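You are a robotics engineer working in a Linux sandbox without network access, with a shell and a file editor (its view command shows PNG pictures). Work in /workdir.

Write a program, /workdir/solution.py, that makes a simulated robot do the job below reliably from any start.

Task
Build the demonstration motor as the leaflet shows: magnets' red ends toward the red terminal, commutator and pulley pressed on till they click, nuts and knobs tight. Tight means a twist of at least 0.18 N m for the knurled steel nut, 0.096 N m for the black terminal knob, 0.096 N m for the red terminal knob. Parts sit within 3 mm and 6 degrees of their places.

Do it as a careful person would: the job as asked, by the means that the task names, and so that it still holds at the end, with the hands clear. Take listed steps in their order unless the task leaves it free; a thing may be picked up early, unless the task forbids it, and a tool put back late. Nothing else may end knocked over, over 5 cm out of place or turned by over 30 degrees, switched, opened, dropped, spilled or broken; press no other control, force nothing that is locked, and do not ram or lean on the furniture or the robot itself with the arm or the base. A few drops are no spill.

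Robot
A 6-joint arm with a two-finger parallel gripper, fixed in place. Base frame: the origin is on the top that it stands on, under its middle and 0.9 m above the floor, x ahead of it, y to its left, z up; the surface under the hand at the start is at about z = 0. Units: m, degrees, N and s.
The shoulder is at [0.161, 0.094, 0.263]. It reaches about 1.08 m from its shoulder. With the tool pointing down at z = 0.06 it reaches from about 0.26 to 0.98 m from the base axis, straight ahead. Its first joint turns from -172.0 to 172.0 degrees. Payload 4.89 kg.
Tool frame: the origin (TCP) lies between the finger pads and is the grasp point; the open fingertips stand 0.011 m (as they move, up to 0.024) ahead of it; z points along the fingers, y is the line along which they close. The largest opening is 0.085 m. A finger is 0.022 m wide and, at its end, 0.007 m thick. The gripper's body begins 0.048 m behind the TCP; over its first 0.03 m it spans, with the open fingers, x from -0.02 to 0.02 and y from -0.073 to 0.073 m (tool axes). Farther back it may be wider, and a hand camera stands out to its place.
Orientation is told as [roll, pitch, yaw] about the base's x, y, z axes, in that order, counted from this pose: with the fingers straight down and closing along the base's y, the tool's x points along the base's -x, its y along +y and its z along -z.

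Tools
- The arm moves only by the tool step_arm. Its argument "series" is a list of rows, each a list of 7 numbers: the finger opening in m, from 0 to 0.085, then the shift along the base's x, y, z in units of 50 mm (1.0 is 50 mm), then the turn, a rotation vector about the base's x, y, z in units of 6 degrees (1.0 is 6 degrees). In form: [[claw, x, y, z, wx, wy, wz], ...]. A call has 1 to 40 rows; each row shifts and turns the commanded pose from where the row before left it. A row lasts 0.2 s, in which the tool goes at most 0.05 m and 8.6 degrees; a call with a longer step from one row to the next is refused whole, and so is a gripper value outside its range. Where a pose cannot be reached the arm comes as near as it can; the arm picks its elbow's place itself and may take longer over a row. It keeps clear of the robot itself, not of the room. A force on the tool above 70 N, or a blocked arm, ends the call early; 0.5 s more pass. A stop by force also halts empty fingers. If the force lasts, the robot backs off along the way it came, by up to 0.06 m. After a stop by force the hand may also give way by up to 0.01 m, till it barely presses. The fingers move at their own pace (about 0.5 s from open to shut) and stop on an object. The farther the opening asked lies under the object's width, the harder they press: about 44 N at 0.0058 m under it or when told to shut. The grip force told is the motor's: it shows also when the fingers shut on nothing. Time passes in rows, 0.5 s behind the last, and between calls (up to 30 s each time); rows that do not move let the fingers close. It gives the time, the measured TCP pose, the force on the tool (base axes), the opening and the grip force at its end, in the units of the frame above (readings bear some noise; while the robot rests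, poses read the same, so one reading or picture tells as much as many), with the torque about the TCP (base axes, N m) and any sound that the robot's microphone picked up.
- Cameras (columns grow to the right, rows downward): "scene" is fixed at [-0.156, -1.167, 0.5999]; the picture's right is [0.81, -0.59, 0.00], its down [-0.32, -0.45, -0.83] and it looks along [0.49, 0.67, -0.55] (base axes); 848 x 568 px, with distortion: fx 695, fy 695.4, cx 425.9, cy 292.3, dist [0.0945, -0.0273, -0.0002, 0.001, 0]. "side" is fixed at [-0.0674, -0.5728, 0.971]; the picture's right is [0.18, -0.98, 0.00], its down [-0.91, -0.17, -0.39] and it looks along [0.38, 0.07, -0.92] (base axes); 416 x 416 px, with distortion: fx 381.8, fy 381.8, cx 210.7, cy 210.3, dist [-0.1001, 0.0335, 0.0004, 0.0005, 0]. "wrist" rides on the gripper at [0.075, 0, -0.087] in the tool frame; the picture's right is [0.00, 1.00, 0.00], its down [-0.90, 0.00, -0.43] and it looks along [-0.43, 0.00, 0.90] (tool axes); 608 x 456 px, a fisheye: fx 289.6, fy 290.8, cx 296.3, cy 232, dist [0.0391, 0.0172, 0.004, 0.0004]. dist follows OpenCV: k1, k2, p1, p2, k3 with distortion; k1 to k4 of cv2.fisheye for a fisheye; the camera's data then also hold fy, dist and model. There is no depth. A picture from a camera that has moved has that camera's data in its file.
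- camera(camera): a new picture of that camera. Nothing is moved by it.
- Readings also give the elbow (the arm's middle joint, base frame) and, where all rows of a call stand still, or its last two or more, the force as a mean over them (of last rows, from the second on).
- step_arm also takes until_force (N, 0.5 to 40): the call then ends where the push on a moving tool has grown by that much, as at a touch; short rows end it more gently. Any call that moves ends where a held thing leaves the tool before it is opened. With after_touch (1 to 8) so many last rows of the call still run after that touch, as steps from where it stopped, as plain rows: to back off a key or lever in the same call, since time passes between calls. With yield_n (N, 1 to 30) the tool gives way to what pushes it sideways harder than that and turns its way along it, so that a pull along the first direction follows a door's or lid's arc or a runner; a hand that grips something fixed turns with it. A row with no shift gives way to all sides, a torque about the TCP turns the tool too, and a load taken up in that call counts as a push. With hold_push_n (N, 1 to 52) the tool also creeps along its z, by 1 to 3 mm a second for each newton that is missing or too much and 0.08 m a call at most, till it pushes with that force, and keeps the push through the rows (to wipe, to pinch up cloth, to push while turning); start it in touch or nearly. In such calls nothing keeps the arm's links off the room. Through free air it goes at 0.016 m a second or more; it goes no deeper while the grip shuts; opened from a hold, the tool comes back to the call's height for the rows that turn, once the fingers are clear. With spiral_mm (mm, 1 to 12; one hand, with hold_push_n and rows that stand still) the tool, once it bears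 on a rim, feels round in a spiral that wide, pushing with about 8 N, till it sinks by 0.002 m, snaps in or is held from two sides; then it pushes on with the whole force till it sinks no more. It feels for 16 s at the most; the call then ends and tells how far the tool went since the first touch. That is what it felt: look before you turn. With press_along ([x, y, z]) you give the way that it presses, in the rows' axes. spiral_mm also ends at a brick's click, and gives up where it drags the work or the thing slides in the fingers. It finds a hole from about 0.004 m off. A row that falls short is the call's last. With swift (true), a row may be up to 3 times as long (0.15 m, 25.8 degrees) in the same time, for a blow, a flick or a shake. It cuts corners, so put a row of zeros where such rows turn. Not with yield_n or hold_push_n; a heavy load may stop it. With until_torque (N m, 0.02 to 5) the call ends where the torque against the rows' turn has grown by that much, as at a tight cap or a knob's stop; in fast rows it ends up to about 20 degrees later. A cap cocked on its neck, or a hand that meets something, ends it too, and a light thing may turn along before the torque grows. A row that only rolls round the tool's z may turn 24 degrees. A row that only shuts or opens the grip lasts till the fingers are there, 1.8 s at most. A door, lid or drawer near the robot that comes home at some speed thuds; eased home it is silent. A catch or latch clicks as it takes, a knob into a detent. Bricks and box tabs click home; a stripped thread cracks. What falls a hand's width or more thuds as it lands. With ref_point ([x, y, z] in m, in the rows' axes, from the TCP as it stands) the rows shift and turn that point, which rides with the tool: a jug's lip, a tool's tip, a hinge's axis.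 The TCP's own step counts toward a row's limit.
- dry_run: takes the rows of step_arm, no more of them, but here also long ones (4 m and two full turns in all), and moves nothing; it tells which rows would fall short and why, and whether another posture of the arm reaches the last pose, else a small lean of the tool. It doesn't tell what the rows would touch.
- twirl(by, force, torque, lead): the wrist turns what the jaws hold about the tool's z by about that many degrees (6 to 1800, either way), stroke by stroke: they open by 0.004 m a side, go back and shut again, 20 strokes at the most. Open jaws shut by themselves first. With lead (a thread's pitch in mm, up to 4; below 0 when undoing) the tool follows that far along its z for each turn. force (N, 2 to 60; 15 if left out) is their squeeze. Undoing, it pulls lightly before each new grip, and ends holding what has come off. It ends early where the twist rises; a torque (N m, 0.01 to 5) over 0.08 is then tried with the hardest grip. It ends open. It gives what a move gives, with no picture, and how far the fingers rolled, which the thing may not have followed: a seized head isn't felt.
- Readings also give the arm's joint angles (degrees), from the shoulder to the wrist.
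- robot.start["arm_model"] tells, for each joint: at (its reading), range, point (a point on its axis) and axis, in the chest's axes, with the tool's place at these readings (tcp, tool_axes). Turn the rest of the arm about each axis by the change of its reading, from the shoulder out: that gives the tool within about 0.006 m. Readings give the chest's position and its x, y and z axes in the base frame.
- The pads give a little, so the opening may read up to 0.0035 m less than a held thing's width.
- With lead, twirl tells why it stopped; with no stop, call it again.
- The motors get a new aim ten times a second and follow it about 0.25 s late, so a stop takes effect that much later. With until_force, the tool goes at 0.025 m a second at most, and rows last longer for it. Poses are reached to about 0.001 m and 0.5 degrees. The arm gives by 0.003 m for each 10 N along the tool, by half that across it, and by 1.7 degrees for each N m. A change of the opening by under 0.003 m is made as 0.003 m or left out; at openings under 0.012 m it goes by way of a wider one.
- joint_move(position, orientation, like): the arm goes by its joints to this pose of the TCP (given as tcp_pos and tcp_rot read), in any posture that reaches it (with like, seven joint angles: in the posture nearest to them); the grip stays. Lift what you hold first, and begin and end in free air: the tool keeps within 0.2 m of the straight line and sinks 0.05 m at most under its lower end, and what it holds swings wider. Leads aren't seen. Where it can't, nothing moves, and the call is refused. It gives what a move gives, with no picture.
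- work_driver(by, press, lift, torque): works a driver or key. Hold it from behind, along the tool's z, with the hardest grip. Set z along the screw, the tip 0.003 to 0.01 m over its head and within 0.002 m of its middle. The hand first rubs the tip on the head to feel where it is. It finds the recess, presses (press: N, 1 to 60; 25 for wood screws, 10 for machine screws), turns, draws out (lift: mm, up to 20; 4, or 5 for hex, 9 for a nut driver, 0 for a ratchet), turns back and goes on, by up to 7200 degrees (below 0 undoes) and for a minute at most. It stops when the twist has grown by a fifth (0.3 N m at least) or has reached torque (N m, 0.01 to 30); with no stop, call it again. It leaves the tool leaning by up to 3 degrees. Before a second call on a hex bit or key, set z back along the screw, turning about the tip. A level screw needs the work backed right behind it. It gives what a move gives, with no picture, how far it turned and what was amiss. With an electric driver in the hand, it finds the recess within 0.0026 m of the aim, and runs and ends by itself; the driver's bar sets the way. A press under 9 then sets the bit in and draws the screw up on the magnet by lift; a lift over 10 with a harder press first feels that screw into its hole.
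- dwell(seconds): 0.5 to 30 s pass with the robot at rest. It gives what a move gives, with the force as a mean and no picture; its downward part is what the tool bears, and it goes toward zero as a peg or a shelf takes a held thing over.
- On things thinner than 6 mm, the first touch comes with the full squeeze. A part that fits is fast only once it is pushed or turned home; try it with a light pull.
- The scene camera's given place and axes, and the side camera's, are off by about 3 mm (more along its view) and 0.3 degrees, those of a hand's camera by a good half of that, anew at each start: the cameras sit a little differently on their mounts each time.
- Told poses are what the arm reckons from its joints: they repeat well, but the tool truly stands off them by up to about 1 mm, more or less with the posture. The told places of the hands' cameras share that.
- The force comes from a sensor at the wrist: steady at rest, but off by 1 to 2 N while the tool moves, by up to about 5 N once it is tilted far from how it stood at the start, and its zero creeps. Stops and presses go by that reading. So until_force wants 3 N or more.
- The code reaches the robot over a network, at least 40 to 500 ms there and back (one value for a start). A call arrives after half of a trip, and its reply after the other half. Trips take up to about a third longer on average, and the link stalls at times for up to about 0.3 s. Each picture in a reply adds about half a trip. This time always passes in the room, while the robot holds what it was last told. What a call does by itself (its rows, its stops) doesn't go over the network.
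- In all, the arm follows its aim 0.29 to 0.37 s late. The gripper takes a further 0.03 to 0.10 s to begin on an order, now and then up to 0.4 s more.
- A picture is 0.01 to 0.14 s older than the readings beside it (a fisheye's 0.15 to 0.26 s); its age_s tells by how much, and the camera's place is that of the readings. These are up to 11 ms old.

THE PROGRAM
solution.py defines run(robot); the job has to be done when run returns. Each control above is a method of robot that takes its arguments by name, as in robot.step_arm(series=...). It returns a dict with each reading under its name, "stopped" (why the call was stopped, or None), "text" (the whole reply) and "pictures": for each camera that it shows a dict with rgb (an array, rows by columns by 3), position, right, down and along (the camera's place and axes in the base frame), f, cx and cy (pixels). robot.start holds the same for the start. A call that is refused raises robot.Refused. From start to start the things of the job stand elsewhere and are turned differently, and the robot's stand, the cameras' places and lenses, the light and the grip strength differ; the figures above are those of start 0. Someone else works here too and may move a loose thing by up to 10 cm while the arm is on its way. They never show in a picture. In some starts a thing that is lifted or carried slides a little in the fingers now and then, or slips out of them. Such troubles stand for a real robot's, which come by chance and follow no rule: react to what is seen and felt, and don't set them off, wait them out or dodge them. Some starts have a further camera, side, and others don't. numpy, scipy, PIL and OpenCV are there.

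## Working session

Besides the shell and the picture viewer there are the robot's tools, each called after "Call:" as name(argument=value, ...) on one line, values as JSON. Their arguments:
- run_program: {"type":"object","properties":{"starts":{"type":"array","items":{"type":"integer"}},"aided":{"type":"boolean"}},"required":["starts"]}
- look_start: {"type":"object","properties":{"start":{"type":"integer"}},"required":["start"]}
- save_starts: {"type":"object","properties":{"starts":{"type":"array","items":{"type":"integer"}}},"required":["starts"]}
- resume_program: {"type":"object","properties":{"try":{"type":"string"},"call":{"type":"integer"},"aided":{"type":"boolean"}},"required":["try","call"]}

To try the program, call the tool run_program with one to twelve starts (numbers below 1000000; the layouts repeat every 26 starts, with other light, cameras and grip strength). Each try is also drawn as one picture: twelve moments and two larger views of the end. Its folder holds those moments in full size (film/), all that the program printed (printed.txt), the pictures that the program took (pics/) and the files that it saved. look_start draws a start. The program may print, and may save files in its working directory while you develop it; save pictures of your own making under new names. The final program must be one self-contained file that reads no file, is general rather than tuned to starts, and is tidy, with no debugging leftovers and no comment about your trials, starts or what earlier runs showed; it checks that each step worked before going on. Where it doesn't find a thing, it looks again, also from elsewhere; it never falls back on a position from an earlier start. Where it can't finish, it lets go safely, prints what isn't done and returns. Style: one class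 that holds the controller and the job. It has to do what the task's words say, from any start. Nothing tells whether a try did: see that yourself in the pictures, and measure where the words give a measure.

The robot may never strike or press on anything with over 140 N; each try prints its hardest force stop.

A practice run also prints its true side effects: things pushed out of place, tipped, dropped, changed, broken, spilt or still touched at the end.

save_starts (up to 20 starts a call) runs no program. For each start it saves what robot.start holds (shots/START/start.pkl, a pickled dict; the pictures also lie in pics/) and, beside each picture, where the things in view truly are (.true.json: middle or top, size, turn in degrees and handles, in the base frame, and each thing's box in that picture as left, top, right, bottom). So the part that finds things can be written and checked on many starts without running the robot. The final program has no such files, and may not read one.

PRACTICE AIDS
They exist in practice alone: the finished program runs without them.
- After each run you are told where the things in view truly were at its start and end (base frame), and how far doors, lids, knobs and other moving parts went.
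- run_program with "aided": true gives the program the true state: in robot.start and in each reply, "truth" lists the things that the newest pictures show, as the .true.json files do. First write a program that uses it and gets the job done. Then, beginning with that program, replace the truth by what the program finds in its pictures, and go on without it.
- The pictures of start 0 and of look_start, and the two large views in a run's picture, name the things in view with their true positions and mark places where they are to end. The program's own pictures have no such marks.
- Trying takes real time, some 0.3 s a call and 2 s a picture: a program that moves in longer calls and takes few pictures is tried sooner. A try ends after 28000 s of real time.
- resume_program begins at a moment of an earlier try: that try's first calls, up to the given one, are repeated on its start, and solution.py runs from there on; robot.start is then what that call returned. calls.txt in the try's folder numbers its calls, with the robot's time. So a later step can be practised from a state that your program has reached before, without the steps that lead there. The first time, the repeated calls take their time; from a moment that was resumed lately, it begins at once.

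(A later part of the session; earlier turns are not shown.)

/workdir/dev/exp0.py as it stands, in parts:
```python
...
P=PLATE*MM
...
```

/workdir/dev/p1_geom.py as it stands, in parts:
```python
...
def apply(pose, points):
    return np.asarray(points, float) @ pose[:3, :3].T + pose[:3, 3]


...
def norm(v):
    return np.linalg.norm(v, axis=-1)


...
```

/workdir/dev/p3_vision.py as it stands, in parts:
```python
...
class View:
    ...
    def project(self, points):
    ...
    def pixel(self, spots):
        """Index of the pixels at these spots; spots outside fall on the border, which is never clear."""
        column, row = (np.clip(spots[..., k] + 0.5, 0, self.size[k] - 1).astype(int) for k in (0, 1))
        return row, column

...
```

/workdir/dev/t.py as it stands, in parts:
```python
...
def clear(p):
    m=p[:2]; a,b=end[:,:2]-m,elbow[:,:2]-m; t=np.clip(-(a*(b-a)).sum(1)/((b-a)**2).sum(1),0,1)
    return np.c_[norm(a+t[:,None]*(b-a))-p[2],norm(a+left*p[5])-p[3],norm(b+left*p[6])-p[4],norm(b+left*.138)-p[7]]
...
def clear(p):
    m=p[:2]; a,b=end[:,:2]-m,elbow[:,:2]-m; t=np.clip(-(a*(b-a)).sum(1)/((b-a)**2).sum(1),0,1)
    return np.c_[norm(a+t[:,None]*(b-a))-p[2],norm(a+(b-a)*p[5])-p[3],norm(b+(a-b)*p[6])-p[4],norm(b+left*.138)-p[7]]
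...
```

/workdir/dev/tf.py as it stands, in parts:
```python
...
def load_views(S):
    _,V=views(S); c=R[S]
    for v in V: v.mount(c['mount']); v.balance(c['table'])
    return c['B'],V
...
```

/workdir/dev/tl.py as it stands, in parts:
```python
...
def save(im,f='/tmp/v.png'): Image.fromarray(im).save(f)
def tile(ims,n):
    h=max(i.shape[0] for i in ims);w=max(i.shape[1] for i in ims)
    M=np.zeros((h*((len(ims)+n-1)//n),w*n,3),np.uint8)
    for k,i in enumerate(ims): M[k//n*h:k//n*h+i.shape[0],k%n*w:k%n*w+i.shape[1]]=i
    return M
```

```bash
cd /workdir/dev; cat lib.py data.py tf.py; cat survey0.py
```

```text
import sys,time,pickle,os
for _f in ('hdr','p1_geom','p2_models','p3_vision','p4_arm','p4b_find'):
    if os.path.exists('/workdir/dev/%s.py'%_f): exec(compile(open('/workdir/dev/%s.py'%_f).read(),_f+'.py','exec'))
from tl import save,tile,plane,Cam,load
from lib import *
import json,glob
np.set_printoptions(precision=2,suppress=True,linewidth=200)
STARTS=(28,31,33,35,39,41,45,46,48,49,50)
NAMES={'bearing cup':CUP,'wound rotor':ROTOR,'pole shoe':SHOE,'bar magnet':MAGNET,'brush holder':BRUSH,'bridge pillar':PILLAR,'bearing bridge':BRIDGE,'flanged bush':BUSH,'copper commutator':COMMUTATOR,'knurled steel nut':NUT,'black terminal knob':BLACK_KNOB,'red terminal knob':RED_KNOB}
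def truth(S):
    out={}
    for f in glob.glob('/workdir/shots/%d/pics/*.true.json'%(S%26)):
        for t in json.load(open(f))['things']:
            k=NAMES.get(t['name'])
            if k is None: continue
            T=flat(*t['centre'],t['yaw'])@frame(-k.shape.middle); th=Thing(k.shape,T,k); th.tilt=t['tilt']; out[tuple(t['centre'])]=th
    return list(out.values())
def views(S):
    L=pickle.load(open('/workdir/runs/008_start%d/log.pkl'%S,'rb')); return L['B'],[View(d,d['tool']) for d in L['views']]
def draw(things,v,size=None,pad=10,gam=.75):
    uv=[v.project(apply(t.pose,t.shape.edges['point'][t.shape.drawn_edges(apply(inverse(t.pose),v.eye))])) for t in things]; a=np.vstack(uv)
    if size: lo,hi=a.min(0)-pad,a.max(0)+pad; z=size/max(hi-lo); lo=(lo+hi)/2-size/z/2; dim=(size,size)
    else: lo=np.zeros(2); z=1.5; dim=tuple(int(k) for k in v.size*z)
    im=cv2.warpAffine((255*(v.picture['rgb']/255.)**gam).astype(np.uint8),np.array([[z,0,-lo[0]*z],[0,z,-lo[1]*z]]),dim,flags=cv2.INTER_CUBIC)
    for p in (a-lo)*z:
        if abs(p).max()<3000: cv2.circle(im,tuple(int(q*16) for q in p),10,(255,0,255),-1,cv2.LINE_AA,4)
    return im
from data import *
R=pickle.load(open('cal.pkl','rb'))
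def load_views(S):
    _,V=views(S); c=R[S]
    for v in V: v.mount(c['mount']); v.balance(c['table'])
    return c['B'],V
def best_views(V,p,n):
    return sorted([v for v in V if v.sees(p)],key=lambda v:norm(v.eye-p))[:n]
if __name__=='__main__':
  out_all={}
  for S in STARTS[:int(sys.argv[1])]:
    B,V=load_views(S); t0=time.time(); out=[]
    things=[Thing(BASE.shape,B,BASE)]; line=''
    for kinds,z in (((PLAIN_TRAY,FITTED_TRAY),.009),)*2+(((RACK,),.018),)+(((LEAFLET,),0),)*2:
        sw=Sweep(V,B,(-.9,-.35),(.55,.5),.005,[z]); ter=Terrain(things,B[:3,3],1.0,.004)
        sc,at=sw.footprint(kinds[0],ter.under(sw.points,.01)==0); res=[]
        for kind in kinds:
            for yaw in (0,180):
                pose=at@flat(yaw=yaw)@frame(-kind.shape.middle*[1,1,0]); t=Thing(kind.shape,pose,kind); pts=apply(pose,kind.shape.few_faces['point'])
                vs=sorted(V,key=lambda v:-(v.sees(pts)/norm(pts-v.eye)).sum())[:4]
                sg=[Sighting(t,v,things) for v in vs]; t.pose=fit_edges(sg,pose,(5,5,0,0,0,1.5),(6,4,3,2)); l=sum(s.match(t.pose) for s in sg); res.append((l[1]-.4*l[0],t,likeness(sg,t.pose)))
        res.sort(key=lambda r:-r[0]); l,t,lk=res[0]; things.append(t); q=inverse(B)@t.pose
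        line+=' | %s %.2f (%.0f %.0f %.0f) %.2f d%.0f'%(t.kind.name[:6],sc,*(q[:2,3]*1000),yaw_of(q),lk[0],l-res[1][0])
    print(S,line,'%.1f'%(time.time()-t0)); out_all[S]=[(t.kind.name,t.pose) for t in things]
  pickle.dump(out_all,open('furn.pkl','wb'))
def findbase(pics):
    g=np.arange(-1.1,1.1,0.004); P=np.stack(np.meshgrid(g,g)+[np.full((len(g),len(g)),0.02)],-1) if isinstance(np.meshgrid(g,g),list) else np.stack(list(np.meshgrid(g,g))+[np.full((len(g),len(g)),0.02)],-1)
    G=[];Rd=[]
    for d in pics.values():
        c=Cam(d); im=cv2.GaussianBlur(c.rgb.astype(np.float32),(0,0),1)+4
        ok=unit(P-c.o)@c.R[:,2]>0.6; m=np.where(ok[...,None],c.proj(P),-9).astype(np.float32)
        G.append(cv2.remap(((im[...,1]>1.2*im[...,0])&(im[...,1]>1.03*im[...,2])).astype(np.float32),m[...,0],m[...,1],1))
        Rd.append(cv2.remap((im[...,0]>1.7*np.maximum(im[...,1],im[...,2])).astype(np.float32)*(im[...,2]>0.7*im[...,1]),m[...,0],m[...,1],1))
    G=np.sum(G,0);Rd=np.sum(Rd,0); best=(-1e9,)
    for yaw in range(0,180,3):
        k=np.mgrid[-45:46,-45:46][::-1].transpose(1,2,0)*0.004@flat(yaw=yaw)[:2,:2]; e=np.max(np.abs(k)-[.115,.068],-1)
        S=cv2.filter2D(G,-1,np.where(e<0,1,np.where(e<0.03,-0.7,0)).astype(np.float32)); _,v,_,l=cv2.minMaxLoc(S)
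        if v>best[0]: best=(v,g[l[0]],g[l[1]],yaw)
    Ts=[flat(best[1],best[2],0,best[3]+a) for a in (0,180)]
    def red(T):
        i=((apply(T,[.076,-.054,0])[:2]+1.1)/0.004).astype(int); return Rd[i[1]-3:i[1]+4,i[0]-3:i[0]+4].sum()
    print('base',best,[red(T) for T in Ts]); return max(Ts,key=red)
DOWN=np.diag([-1.,1,-1,1])
def run(robot):
    B=findbase(robot.start['pictures']); log=dict(B=B,views=[],am=robot.start['arm_model'])
    st={'r':robot.start}
    def cur():
        T=np.eye(4); T[:3,:3]=Rotation.from_euler('xyz',st['r']['tcp_rot'],degrees=True).as_matrix(); T[:3,3]=st['r']['tcp_pos']; return T@DOWN
    def go(*Ts):
        a=cur(); rows=[]
        for T in Ts:
            d=T[:3,3]-a[:3,3]; rv=turn_between(a,T); n=int(max(1,np.ceil(norm(d)/0.045),np.ceil(norm(rv)/8))); rows+=[[0.085,*(d/n/.05),*(rv/n/6)]]*n; a=T
        rows+=[[0.085,0,0,0,0,0,0]]
        for i in range(0,len(rows),40):
            st['r']=r=robot.step_arm(series=rows[i:i+40])
            if 'short' in r['text'] or r['stopped']: print([l for l in r['text'].split('\n') if 'short' in l],r['stopped'])
    def at(x,y,z,yaw):
        T=B@flat(x,y,z,90+yaw)@DOWN
        while True:
            v=T[:2,3]-[.06,0]; r=norm(v); j1=np.degrees(np.arctan2(v[1],v[0])-np.arcsin(.134/r))
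            if r>0.88: T[:2,3]-=v/r*0.005
            elif r<0.33: T[:2,3]+=v/r*0.005
            elif j1<-105: T[:2,3]+=np.array([-v[1],v[0]])/r*0.005
            else: return T
    a=cur(); a[2,3]=0.36; t=at(0,-0.06,0.36,0)
    go(a,t)
    for x,y,z,yaw in [(0,-.06,.26,0),(0,.03,.17,0),(0,0,.17,-80),(0,0,.17,70),(-.12,-.13,.19,0),(.08,-.15,.19,0),(.26,-.15,.19,0),(.33,-.02,.19,-30),(.28,.11,.19,-30),(.13,.10,.19,0),(-.05,.11,.19,0),(-.2,.02,.19,0),(-.24,.13,.19,0)]:
        go(at(x,y,z,yaw)); d=dict(robot.camera(camera='wrist')['pictures']['wrist']); d['tool']=cur(); log['views'].append(d)
    import pickle; pickle.dump(log,open('log.pkl','wb'))
```

```bash
cd /workdir/dev; cat exp0.py; cat mke.sh; cat e9.py e10.py e8.py; cat tl.py
```

```text
import pickle
B0=flat(.2814,-.5247,0,-90.1)
def T0(k,*p): return Thing(k.shape,flat(*p),k)
PARTS=dict(cup=T0(CUP,.4185,-.5746,0),shoe1=T0(SHOE,.4508,-.4691,0,133.1),shoe2=T0(SHOE,.2673,-.2727,.009,-56),mag1=T0(MAGNET,.3433,-.3657,.009,118.5),mag2=T0(MAGNET,.4373,-.2610,.009,-151),
 rotor=T0(ROTOR,.4301,-.6240,0),comm=T0(COMMUTATOR,.3761,-.2343,0),br1=T0(BRUSH,.3241,-.6989,.009,90),br2=T0(BRUSH,.3783,-.6989,.009,90),p1=T0(PILLAR,.4313,-.7041,.009),p2=T0(PILLAR,.4312,-.7702,.009),
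 bridge=T0(BRIDGE,.3160,-.7747,.018,-90.16),bush=T0(BUSH,.1041,-.5835,0),nut1=T0(NUT,.2884,-.8758,0),nut2=T0(NUT,.3624,-.885,0),pulley=T0(PULLEY,.0376,-.370,0),black=T0(BLACK_KNOB,.378,-.6238,0),red=T0(RED_KNOB,.49,-.79,0))
FURN=[Thing(BASE,B0),Thing(LEAFLET,B0@flat(0,.208)),Thing(LEAFLET,B0@flat(-.615,.21)),Thing(BOARDS[0],B0@flat(-.2117,.0343)),Thing(BOARDS[1],B0@flat(.2117,.035)),Thing(BOARDS[2],B0@flat(-.383,.029))]
P=PLATE*MM
GOALS=dict(cup=flat(0,0,P),shoe1=flat(.029,0,P),shoe2=flat(-.029,0,P,180),mag1=flat(.074,0,P+.018),mag2=flat(-.074,0,P+.018),rotor=flat(0,0,P+.004),comm=flat(0,0,P+.0515),
 br1=flat(*BRUSH_PLACES[0]*MM,P,50),br2=flat(*BRUSH_PLACES[1]*MM,P,230),p1=flat(0,.052,P),p2=flat(0,-.052,P),bridge=flat(0,0,P+.078),bush=flat(0,0,P+.079),nut1=flat(0,.052,P+.086),nut2=flat(0,-.052,P+.086),pulley=flat(0,0,P+.110),red=flat(.096,-.048,P+.008),black=flat(-.096,-.048,P+.008))
np.set_printoptions(suppress=True)
class X:
    def __init__(s,robot,done=()):
        s.robot=robot; s.r=robot.start; s.cmd=s.meas(); s.w=min(.085,s.r['width']) if s.r['grasp_force']<5 else 0; s.pics={}
        for n in done: PARTS[n].pose=B0@GOALS[n]
    def meas(s):
        T=np.eye(4); T[:3,:3]=Rotation.from_euler('xyz',s.r['tcp_rot'],degrees=True).as_matrix(); T[:3,3]=s.r['tcp_pos']; return T@HAND_DOWN
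    def say(s,tag,ref=None):
        r=s.r; m=s.meas(); known=('time','tcp_','force','torque','width','grasp_f','joint','elbow','chest','mean force')
        extra=[l for l in r['text'].split('\n') if not l.startswith(known)]
        p='' if ref is None else 'part %s'%(apply(inverse(B0),(m@inverse(ref))[:3,3])*1000).round(1)
        print(tag,'t%.0f'%r['time'],p,'F',r.get('mean force',r['force']),'w',r['width'],r['grasp_force'],*[e.replace('the force on the tool changed by as much as was asked; the commanded pose now lies on the row\'s line, as far along as the tool got','touch') for e in extra])
    def rows(s,Ts,step=.045,turn=8):
        a=s.cmd; rows=[]
        for T in Ts:
            d=T[:3,3]-a[:3,3]; rv=turn_between(a,T); n=int(max(1,np.ceil(norm(d)/step),np.ceil(norm(rv)/turn))); rows+=[[s.w,*(d/n/.05),*(rv/n/6)]]*n; a=T
        s.cmd=a; return rows
    def still(s,n=1): return [[s.w,0,0,0,0,0,0]]*n
    def send(s,rows,**k):
        for i in range(0,len(rows),40):
            s.r=s.robot.step_arm(series=rows[i:i+40],**k)
            if s.r['stopped']: break
        s.aim=s.cmd; s.cmd=s.meas()
    def go(s,*Ts,step=.045,**k): s.send(s.rows(Ts,step),**k)
    def travel(s,T,h=0.22,step=.045):
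        a=s.cmd.copy(); a[2,3]=max(h,a[2,3]); b=T.copy(); b[2,3]=max(h,b[2,3]); pa,pb=Posture(a),Posture(b)
        dy=(pb.swing-pa.swing)-(pb.roll-pa.roll); mids=[]
        for k in (1/3,2/3): m=turned(a,(0,0,dy*k),a[:3,3]); m[:3,3]=a[:3,3]+(b-a)[:3,3]*k; mids.append(m)
        s.send(s.rows([a],step)+s.rows([*mids,b,T]))
    def grip(s,w): s.w=w; s.send(s.still())
    def pic(s,n,cam='wrist'):
        s.pics[n]=dict(s.robot.camera(camera=cam)['pictures'][cam],tool=s.meas(),width=s.r['width']); pickle.dump(s.pics,open('pics.pkl','wb'))
    def plan(s,n):
        t=PARTS[n]; k=t.kind; g=grasps_of(k); oth=FURN+[v for m,v in PARTS.items() if m!=n]
        i=np.flatnonzero((g.tool[:,2,2]<-.999)&(g.pinch==0)); w=g.width[i[0]]; tools=t.pose@g.tool[i]
        ra=Terrain(oth,t.middle).room(tools,(w,w+.012))*Posture(tools).possible
        if not ra.any():
            i=np.flatnonzero((g.tool[:,2,2]<-.9)&(g.pinch==0)); tools=t.pose@g.tool[i]; ra=Terrain(oth,t.middle).room(tools,(w,w+.012))*Posture(tools).possible
        ter=Terrain(oth,B0[:3,3]); goals=np.array([B0@GOALS[n]@flat(yaw=a) for a in (range(0,360,10) if k.round else (0,180) if k is BRIDGE else (0,))]); best=(-1e9,); memo={}
        for j,a,T in zip(i,ra,tools):
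            if not a: continue
            pl=goals@g.tool[j]; rb=ter.room(pl,(w,w+.006))*Posture(pl).possible
            sc=np.where(rb>0,a+rb+g.bite[j]*300-lean_of(T)*.1-abs(Posture(T).roll-Posture(pl).roll)*.002-abs(Posture(pl).roll-Posture(pl).swing)*.001,-1e8); m=sc.argmax()
            if sc[m]>best[0]: best=(sc[m],T,pl[m],g.tool[j],w,(a,rb[m],g.bite[j],round(lean_of(T))))
        print('==',n,[float(v) for v in best[5]]); return best[1:5]
    def fetch(s,n,above):
        T,G,s.ref,s.wd=s.plan(n); ref0=s.ref; s.G=G; t=PARTS[n]; oth=FURN+[o for o in PARTS.values() if o is not t]
        for k in range(3):
            s.w=s.wd+.012; s.travel(shifted(T,UP*(0.04)),h=.22 if k==0 else 0); v=s.view(n+'_pre'); p=fit_edges([Sighting(t,v,oth)],t.pose,(8,8,0,0,0,0 if t.kind.round else 4),(8,6,4,3,2,1.5)); s.pics[n+'_pre']['fit']=p; print('pre',((p-t.pose)[:2,3]*1000).round(1))
            T=p@inverse(t.pose)@T; t.pose=p; s.go(shifted(T,UP*.03),T,step=.02); s.grip(0); tool=s.meas(); v=s.view(n+'_grip'); sg=[Sighting(t,v,held=True)]
            t.pose=fit_edges(sg,t.pose,(2,2,0,0,0,0 if t.kind.round else 2),(5,4,3,2,1.5)); s.pics[n+'_grip']['fit']=t.pose; s.ref=inverse(t.pose)@tool
            s.outline=Outline(Sighting(t,v,oth,held=True),t.pose); print('grip',s.r['width'])
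            s.G=G@inverse(ref0)@s.ref
            s.travel(shifted(s.G,UP*above),step=.02)
            if not s.r['stopped']: break
            s.say('LOST')
        s.align(n,above); s.say('hover',s.ref)
    def down(s,below=.004,force=5,**k):
        s.go(shifted(s.G,-UP*below),step=.005,until_force=force,**k); s.say('down',s.ref)
    def gap(s): return (s.meas()-s.G)[2,3]
    def spiral(s,push=10,mm=4): s.send(s.still(3),hold_push_n=push,spiral_mm=mm,press_along=[0,0,-1]); s.say('spiral',s.ref)
    def leave(s,n,up=.06):
        s.grip(s.wd+.008); s.go(shifted(s.cmd,UP*up),step=.02); s.pic(n+'_done'); PARTS[n].pose=B0@GOALS[n]
    def view(s,n):
        s.send(s.still(1)); s.pic(n); v=View(s.pics[n],s.meas(),s.r['width']); v.mount(s.mount); v.balance(TABLE_COLOUR); return v
    mount=np.array([0.00095,-0.00043,0.00133,-0.0027,0.0045,-0.001])
    def calibrate(s):
        global B0
        s.w=.085; V=[]
        for x,y,z,yaw in [(0,-.03,.24,0),(0,.03,.17,0),(0,0,.17,-80),(0,0,.17,70)]:
            s.travel(B0@flat(x,y,z,90+yaw)@HAND_DOWN,h=0); V.append(s.view('cal%d'%len(V)))
        sg=[Sighting(FURN[0],v) for v in V]; s.mount=np.zeros(6)
        B0=FURN[0].pose=fit_edges(sg,B0,(5,5,0,0,0,2),(6,4,3,2,2,1.5),mount=s.mount); print('mount',list(s.mount.round(5)),B0[:2,3],yaw_of(B0))
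    def align(s,n,above):
        global B0
        v=s.view(n+'_hand'); t=PARTS[n]; tool=s.meas(); t.pose=tool@inverse(s.ref); oth=[o for o in PARTS.values() if o is not t]
        B=fit_edges([Sighting(FURN[0],v,list(PARTS.values()))],B0,(2,2,0,0,0,1),(4,3,2,1.5))
        o=s.outline; p=t.pose; T=tool; sg=Sighting(Thing(o,p),v,oth+FURN,held=True)
        g=np.array([(a,b,c) for a in np.arange(-6,6.1,.5) for b in np.arange(0,10.1,.5) for c in (-8,-4,0,4,8)])
        poses=np.array([T@frame((a*MM,0,b*MM),(0,c,0))@inverse(T)@p for a,b,c in g]); sc=sg.scan(p,poses)[:,1]; out=[]
        for c in [p]+list(poses[np.argsort(-sc)[:6]]):
            q=fit_edges([sg],c,(2,.5,2,.5,2,.5),(2.5,2,1.5,1),axes=T[:3,:3]); _,_,l,off,pl=sg.edges(q,2); out.append((l@(pl*np.exp(-(off/.6)**2))/l.sum()+.08*(c is p),q))
        print('sc %.2f %.2f'%(out[0][0],max(o[0] for o in out)),end=' '); p=max(out,key=lambda o:o[0])[1]; s.pics[n+'_hand']['fit']=p
        print('base moved',((B-B0)[:2,3]*1000).round(1),'in hand',(tool[:3,:3].T@(p@frame(t.shape.middle)-t.pose@frame(t.shape.middle))[:3,3]*1000).round(1),(tool[:3,:3].T@turn_between(t.pose,p)).round(1))
        goal=B@inverse(B0)@s.G@inverse(s.ref)
        for o in PARTS.values():
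            if norm(o.pose[:2,3]-B0[:2,3])<.11: o.pose=B@inverse(B0)@o.pose
        B0=FURN[0].pose=B; s.ref=inverse(p)@tool; s.G=goal@s.ref
        s.go(shifted(s.G,UP*above),step=.01)
cd /workdir/dev; cat hdr.py p1_geom.py p2_models.py p3_vision.py p4_arm.py exp0.py $1 > ../solution.py
def tw(x,**k):
    x.r=x.robot.twirl(**k); x.cmd=x.meas(); x.say('twirl',x.ref); print('   ',x.r['tcp_rot'],x.r['joint angles'][-1],x.r['torque'])
def run(robot):
    x=X(robot); x.calibrate()
    x.fetch('black',.022); x.down(.004); x.pic('k0')
    if x.gap()>.0085: x.spiral(8,3)
    print(x.r['tcp_rot'],x.r['joint angles'][-1],x.r["joints allow a turn about the tool's z of"])
    for k in range(3): tw(x,by=720,lead=.7,force=15,torque=0.12); x.pic('kw%d'%k)
    x.w=x.r['width']; x.go(shifted(x.cmd,UP*.06)); x.pic('black_done')
    x.fetch('cup',.015); x.down(.004)
    if x.gap()>.003: x.spiral()
    x.leave('cup'); x.fetch('rotor',.025); x.down(.004)
    if x.gap()>.003: x.spiral()
    x.leave('rotor'); x.fetch('pulley',.02); x.down(.01); x.pic('pu0')
    x.send(x.still(10),hold_push_n=8,press_along=[0,0,-1],spiral_mm=3); x.say('press',x.ref)
    x.send(x.still(10),hold_push_n=28,press_along=[0,0,-1]); x.say('press',x.ref); x.pic('pu1'); x.leave('pulley')
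    x.pic('scene','scene')
import re
def run(robot):
    x=X(robot); x.w=.04; log=[]
    def pol(r,sw,z): 
        a=np.radians(sw); return flat(.06+np.sqrt(r*r-.134**2)*np.cos(a)-.134*np.sin(a),np.sqrt(r*r-.134**2)*np.sin(a)+.134*np.cos(a),z,sw)@HAND_DOWN
    x.travel(pol(.5,-90,.3))
    def probe(Ts,tag):
        x.cmd=x.meas(); d=robot.dry_run(series=x.rows(Ts,step=9,turn=900)); t=d.get('would fall short')
        m=t and re.search(r'\(row (\d+): (.*?); short by ([\d.]+) m and ([\d.]+)',t)
        log.append((tag,Ts,t)); return (int(m[1]),float(m[3]),m[2][-12:]) if m else None
    for z in (.02,.1,.2,.3,.4):
        out=[]
        for r in (.3,.35,.4,.45,.5,.55,.6,.65,.7,.75,.8,.85):
            res=probe([pol(r,-90,.3 if r<.8 else z),pol(r,-90,z)]+[pol(r,s,z) for s in np.arange(-100,-150,-1.5)],('mast',r,z))
            out.append(None if res is None else res[2] if res[0]<3 else round(-100-1.5*(res[0]-3)+np.degrees(res[1]/r)))
        print(z,out)
    for sw in (-100,-80,-60,-40,-20,0,30,60,90):
        out=[]
        for z,yaw in ((.01,0),(.01,90),(.01,-90),(.01,170),(.1,0),(.2,0),(.3,0)):
            P=lambda r,z,sw=sw,yaw=yaw: pol(r,sw,z)@flat(yaw=yaw)
            res=probe([P(.5,.3,(sw-90)/2,yaw/2),P(.5,.3),P(.45,z)]+[P(r,z) for r in np.arange(.44,.19,-.01)],('body',sw,z,yaw))
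            out.append(None if res is None else res[2] if res[0]<4 else round(.44-.01*(res[0]-4)+res[1],3))
        print(sw,out)
    pickle.dump(log,open('log.pkl','wb'))
B0=FURN[0].pose=flat(.2785,-.526,0,-89.2)
def tw(x,**k):
    x.r=x.robot.twirl(**k); x.cmd=x.meas(); x.say('twirl',x.ref); print('   ',x.r['tcp_rot'],x.r['joint angles'][-1],x.r['torque'])
def run(robot):
    x=X(robot,['cup','shoe1','shoe2','mag1','mag2','rotor','comm','br1','p1','p2','bridge','nut1']); PARTS['br2'].pose=frame((.321,-.672,.008),(90,0,0)); PARTS['bush'].pose=flat(.312,-.524,.106)
    x.w=0; x.go(shifted(x.cmd,UP*.06))
    x.fetch('nut2',.024); x.down(.004)
    if x.gap()>.008: x.spiral(8,3)
    for k in range(3): tw(x,by=720,lead=1.0,force=15,torque=0.22); x.pic('tw%d'%k)
    x.w=x.r['width']; x.go(shifted(x.cmd,UP*.06)); x.pic('nut2_done')
    x.fetch('black',.022); x.down(.004)
    if x.gap()>.008: x.spiral(8,3)
    for k in range(3): tw(x,by=720,lead=.7,force=15,torque=0.12); x.pic('kw%d'%k)
    x.w=x.r['width']; x.go(shifted(x.cmd,UP*.06)); x.pic('black_done')
    x.pic('scene','scene')
import numpy as np, cv2, json, glob
from PIL import Image
class Cam:
    def __init__(s,d):
        s.d=d; s.rgb=d['rgb']; s.o=np.array(d['position'],float)
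        R=np.array([d['right'],d['down'],d['along']],float).T
        u,_,v=np.linalg.svd(R); s.R=u@v
        s.f=np.array([d['f'],d.get('fy',d['f'])]); s.c=np.array([d['cx'],d['cy']]); s.k=np.array(d.get('dist',[0]*5),float); s.fish=d.get('model')=='fisheye'
    def proj(s,P):
        q=(np.asarray(P,float)-s.o)@s.R
        if s.fish:
            r=np.hypot(q[...,0],q[...,1])+1e-12; t=np.arctan2(r,q[...,2]); t2=t*t
            g=t*(1+t2*(s.k[0]+t2*(s.k[1]+t2*(s.k[2]+t2*s.k[3]))))/r
            return q[...,:2]*g[...,None]*s.f+s.c
        x,y=q[...,0]/q[...,2],q[...,1]/q[...,2]; r2=x*x+y*y; k1,k2,p1,p2,k3=s.k
        g=1+r2*(k1+r2*(k2+r2*k3))
        return np.stack([x*g+2*p1*x*y+p2*(r2+2*x*x),y*g+p1*(r2+2*y*y)+2*p2*x*y],-1)*s.f+s.c
    def ray(s,uv):
        uv=np.asarray(uv,float).reshape(-1,1,2); K=np.array([[s.f[0],0,s.c[0]],[0,s.f[1],s.c[1]],[0,0,1]])
        n=(cv2.fisheye.undistortPoints(uv,K,s.k) if s.fish else cv2.undistortPoints(uv,K,s.k)).reshape(-1,2)
        d=np.c_[n,np.ones(len(n))]@s.R.T
        return d/np.linalg.norm(d,axis=1)[:,None]
    def hit(s,uv,z):
        d=s.ray(uv); return s.o+d*((z-s.o[2])/d[:,2])[:,None]
def load(f):
    f=f.replace('.png','')
    d=json.load(open(f+'.json')); d['rgb']=np.array(Image.open(f+'.png').convert('RGB')); return Cam(d)
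def tri(obs):
    A=np.zeros((3,3));b=np.zeros(3)
    for c,uv in obs:
        d=c.ray(uv)[0]; M=np.eye(3)-np.outer(d,d); A+=M; b+=M@c.o
    return np.linalg.solve(A,b)
def plane(c,o,ex,ey,ur,vr,res,grid=0.01):
    """picture of a plane; u to the right, v upward"""
    u=np.arange(ur[0],ur[1],res); v=np.arange(vr[1],vr[0],-res)
    P=np.array(o)+u[None,:,None]*np.array(ex)+v[:,None,None]*np.array(ey)
    m=c.proj(P).astype(np.float32)
    im=cv2.remap(c.rgb,m[...,0],m[...,1],cv2.INTER_CUBIC)
    if grid:
        ov=im.copy()
        for g in np.arange(np.ceil(ur[0]/grid),ur[1]/grid):
            x=int(round((g*grid-ur[0])/res)); cv2.line(ov,(x,0),(x,len(v)),(0,255,255),1); cv2.putText(im,'%d'%round(g*grid*1000),(x+1,10),0,0.35,(255,0,255),1); cv2.putText(ov,'%d'%round(g*grid*1000),(x+1,10),0,0.35,(255,0,255),1)
        for g in np.arange(np.ceil(vr[0]/grid),vr[1]/grid):
            y=int(round((vr[1]-g*grid)/res)); cv2.line(ov,(0,y),(len(u),y),(0,255,255),1); cv2.putText(im,'%d'%round(g*grid*1000),(1,y-1),0,0.35,(255,0,255),1); cv2.putText(ov,'%d'%round(g*grid*1000),(1,y-1),0,0.35,(255,0,255),1)
        im=cv2.addWeighted(im,0.75,ov,0.25,0)
    return im
def save(im,f='/tmp/v.png'): Image.fromarray(im).save(f)
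def tile(ims,n):
    h=max(i.shape[0] for i in ims);w=max(i.shape[1] for i in ims)
    M=np.zeros((h*((len(ims)+n-1)//n),w*n,3),np.uint8)
    for k,i in enumerate(ims): M[k//n*h:k//n*h+i.shape[0],k%n*w:k%n*w+i.shape[1]]=i
    return M
```

View /workdir/start0/pics/000_scene.png

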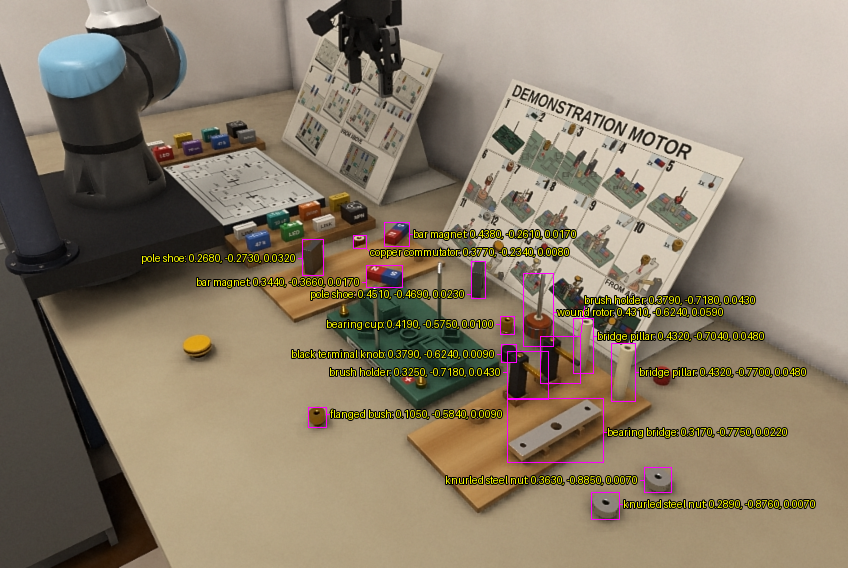

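View /workdir/start0/pics/000_wrist.png

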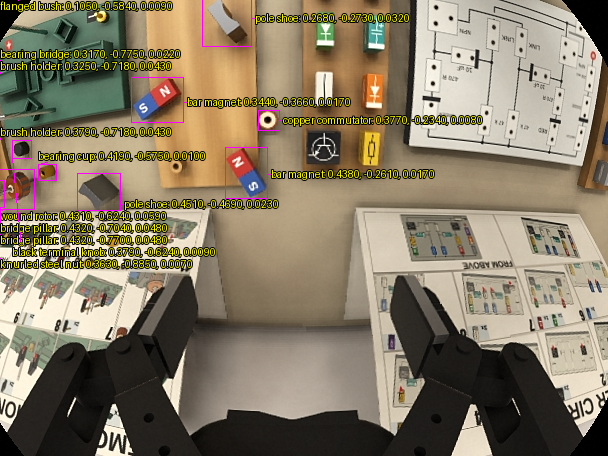

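```bash
cd /workdir/dev; python tf.py 11; cat label.py
```

```text
28  | tray 0.82 (-212 35 0) 0.71 d82 | tray w 0.59 (221 22 -1) 0.48 d61 | rack 0.34 (-378 29 -180) 0.38 d200 | leafle 0.47 (-615 209 -0) 0.77 d255 | leafle 0.44 (2 208 0) 0.91 d424 5.2
31  | tray 0.83 (-226 28 1) 0.74 d45 | tray w 0.60 (212 35 -0) 0.49 d138 | rack 0.30 (-376 29 1) 0.36 d231 | leafle 0.44 (-617 210 -0) 0.68 d211 | leafle 0.42 (2 208 0) 0.78 d437 4.9
33  | tray 0.86 (-223 19 -2) 0.77 d40 | tray w 0.59 (217 41 -4) 0.61 d302 | rack 0.29 (-371 28 1) 0.33 d116 | leafle 0.45 (-615 209 -0) 0.73 d287 | leafle 0.41 (-50 392 -160) 0.28 d45 3.8
35  | tray 0.89 (-212 35 -0) 0.78 d93 | tray w 0.60 (239 30 1) 0.62 d272 | rack 0.35 (-376 29 1) 0.34 d84 | leafle 0.45 (-618 209 -0) 0.76 d184 | leafle 0.42 (-12 208 0) 0.82 d401 4.3
39  | tray 0.83 (-198 41 1) 0.75 d78 | tray w 0.56 (212 35 -0) 0.58 d243 | rack 0.34 (-378 30 180) 0.38 d152 | leafle 0.45 (-616 209 -0) 0.67 d225 | leafle 0.43 (-52 394 -159) 0.21 d69 4.0
41  | tray 0.81 (-226 30 5) 0.73 d33 | tray w 0.61 (231 -3 1) 0.61 d350 | rack 0.34 (-376 29 1) 0.36 d36 | leafle 0.45 (-616 209 -1) 0.65 d197 | leafle 0.43 (28 203 1) 0.82 d460 4.3
45  | tray 0.91 (-212 35 -0) 0.83 d71 | tray w 0.61 (245 5 -6) 0.59 d236 | rack 0.32 (-376 30 1) 0.35 d143 | leafle 0.43 (-616 209 -0) 0.73 d266 | leafle 0.42 (3 208 -0) 0.81 d401 4.3
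46  | tray 0.82 (-208 18 -0) 0.71 d55 | tray w 0.59 (227 45 -3) 0.59 d242 | rack 0.34 (-378 30 -180) 0.38 d163 | leafle 0.42 (2 208 0) 0.78 d451 | leafle 0.41 (-616 208 -0) 0.77 d268 4.7
48  | tray 0.76 (-212 35 0) 0.73 d58 | tray w 0.60 (222 25 -3) 0.52 d147 | rack 0.33 (-376 28 1) 0.33 d42 | leafle 0.44 (-616 209 -0) 0.68 d219 | leafle 0.44 (7 207 -0) 0.81 d484 3.9
49  | tray 0.74 (-217 26 -0) 0.79 d61 | tray w 0.60 (212 35 -0) 0.63 d291 | rack 0.33 (-376 29 2) 0.37 d159 | leafle 0.41 (-616 209 -0) 0.75 d280 | leafle 0.40 (2 208 0) 0.78 d455 4.0
50  | tray 0.89 (-212 35 0) 0.79 d87 | tray w 0.59 (204 32 3) 0.60 d308 | rack 0.33 (-378 29 180) 0.41 d284 | leafle 0.45 (-616 209 -0) 0.73 d262 | leafle 0.42 (2 209 -0) 0.86 d452 3.9
from data import *
R={}; samples={p:[] for p in range(ANY)}
for S in STARTS:
    B,V=views(S); mount=np.zeros(6); base=Thing(BASE,B); t0=time.time()
    sg=[Sighting(base,v) for v in V if v.sees(apply(B,[[0,0,.02],[.06,0,.02],[-.06,0,.02]])).sum()>=2]
    base.pose=fit_edges(sg,B,(10,10,0,0,0,5),(10,8,6,4)); base.pose=fit_edges(sg,base.pose,(5,5,0,0,0,2),(4,3,2,2,1.5),mount=mount)
    for v in V: v.mount(mount)
    B=base.pose
    P=apply(B,[[x,y,0] for x in np.arange(-.3,.4,.01) for y in np.arange(-.28,.2,.01) if y<-.13 or x>.31 or (abs(x)<.11 and y>.09)])
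    cols=np.vstack([v.smooth[v.pixel(v.project(P))][v.sees(P)] for v in V]); f=tones(cols); m=np.median(f,0); table=np.median(cols[(norm(f[:,1:]-m[1:])<.02)&(f[:,0]>m[0])],0)
    for v in V: v.balance(table)
    th=truth(S); dev=[]
    PU={28:(75,75,0),31:(209,233,0),33:(66,59,0),41:(77,64,0),46:(108,133,.009),48:(66,251,0),50:(161,99,0)}
    RK={28:(201,233),31:(388,158),33:(204,246),35:(241,287),39:(368,125),41:(158,129),45:(213,125),49:(63,80),50:(249,120)}
    if S in PU: p=PU[S]; t=Thing(PULLEY.shape,B@flat(-.42+.002*p[0],.36-.002*p[1],p[2]),PULLEY); t.tilt=0; th.append(t)
    if S in RK: p=RK[S]; t=Thing(RED_KNOB.shape,B@flat(-.42+.002*p[0],.36-.002*p[1],0),RED_KNOB); t.tilt=0; th.append(t)
    for t in th:
        if t.tilt>3: continue
        vs=sorted([v for v in V if v.sees(t.middle)],key=lambda v:norm(v.eye-t.middle))[:4]; oth=[o for o in th if o is not t]+[base]
        sg=[Sighting(t,v,oth) for v in vs]
        if not sg: continue
        p=fit_edges(sg,t.pose,(3,3,0,0,0,0 if t.kind.round else 3),(4,3,2,1.5)); dev.append((p-t.pose)[:2,3]*1000); t.pose=p
        for s in sg:
            v=s.view; eye=apply(inverse(p),v.eye); sh=t.shape.shown_faces(eye); seen,sp=s.open_to_view(apply(p,t.shape.faces['point'][sh])); sh=sh[seen]
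            if not len(sh): continue
            e=v.project(apply(p,t.shape.edges['point'][t.shape.drawn_edges(eye)])); far=norm(sp[:,None]-e).min(1)>1.6
            w=(unit(eye-t.shape.faces['point'][sh])*t.shape.faces['area'][sh]).sum(1); keep=far&(np.random.rand(len(w))<w/w.max())
            f=tones(v.balanced[v.pixel(sp)])
            for pa in set(t.shape.faces['paint'][sh]): samples[pa].append(f[keep&(t.shape.faces['paint'][sh]==pa)])
    def add(pa,P,n=1500):
        for v in V:
            ok=v.sees(P)&(norm(P-v.eye)<.4); b=v.blockers(th+[base]*(pa!=GREEN),P.mean(0),1)
            ok[ok]=~b.hides(P[ok],v.eye); f=tones(v.balanced[v.pixel(v.project(P[ok]))]); samples[pa].append(f[np.random.permutation(len(f))[:n//10]])
    add(TABLE,P); add(GREEN,apply(B,BASE.faces['point'][(BASE.faces['paint']==GREEN)&(BASE.faces['area'][:,2]>=0)][::9]))
    add(WOOD,apply(B,[[s*x,y,.009] for s in (1,-1) for x in np.arange(.19,.235,.005) for y in np.arange(-.06,.09,.005)]))
    add(PAPER,apply(B@flat(0,.208)@frame(turn=(-29,0,0)),[[x,0,z] for x in np.arange(-.2,.2,.003) for z in (.003,.004)]))
    dev=np.array(dev); print(S,'mount',mount[:3]*1000,np.degrees(mount[3:]),'table',table,'dev',np.median(dev,0),np.abs(dev-np.median(dev,0)).max(0),'%.1fs'%(time.time()-t0))
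    R[S]=dict(B=B,mount=mount,table=table)
pickle.dump(R,open('cal.pkl','wb')); pickle.dump({k:np.vstack(v) for k,v in samples.items() if v},open('samples.pkl','wb'))
```

```bash
cd /workdir/dev; cat > mos2.py <<'EOF'
from tf import *
ims=[]
for S in (28,33,41,49):
    B,V=load_views(S); g=np.stack(np.meshgrid(np.arange(-.5,.5,.002),np.arange(.36,-.4,-.002),[0.005]),-1)[:,:,0]; P=apply(B,g)
    best=np.full(P.shape[:2],9.); im=np.zeros(P.shape,np.uint8)
    for v in V:
        px=v.pixel(v.project(P)); d=np.where(v.clear[px]>0,norm(P-v.eye),9); m=d<best; im[m]=v.balanced[px].clip(0,255)[m]; best=np.minimum(best,d)
    ims.append(im)
save(tile(ims,2))
EOF
python mos2.py
```

```text
(no output)
```

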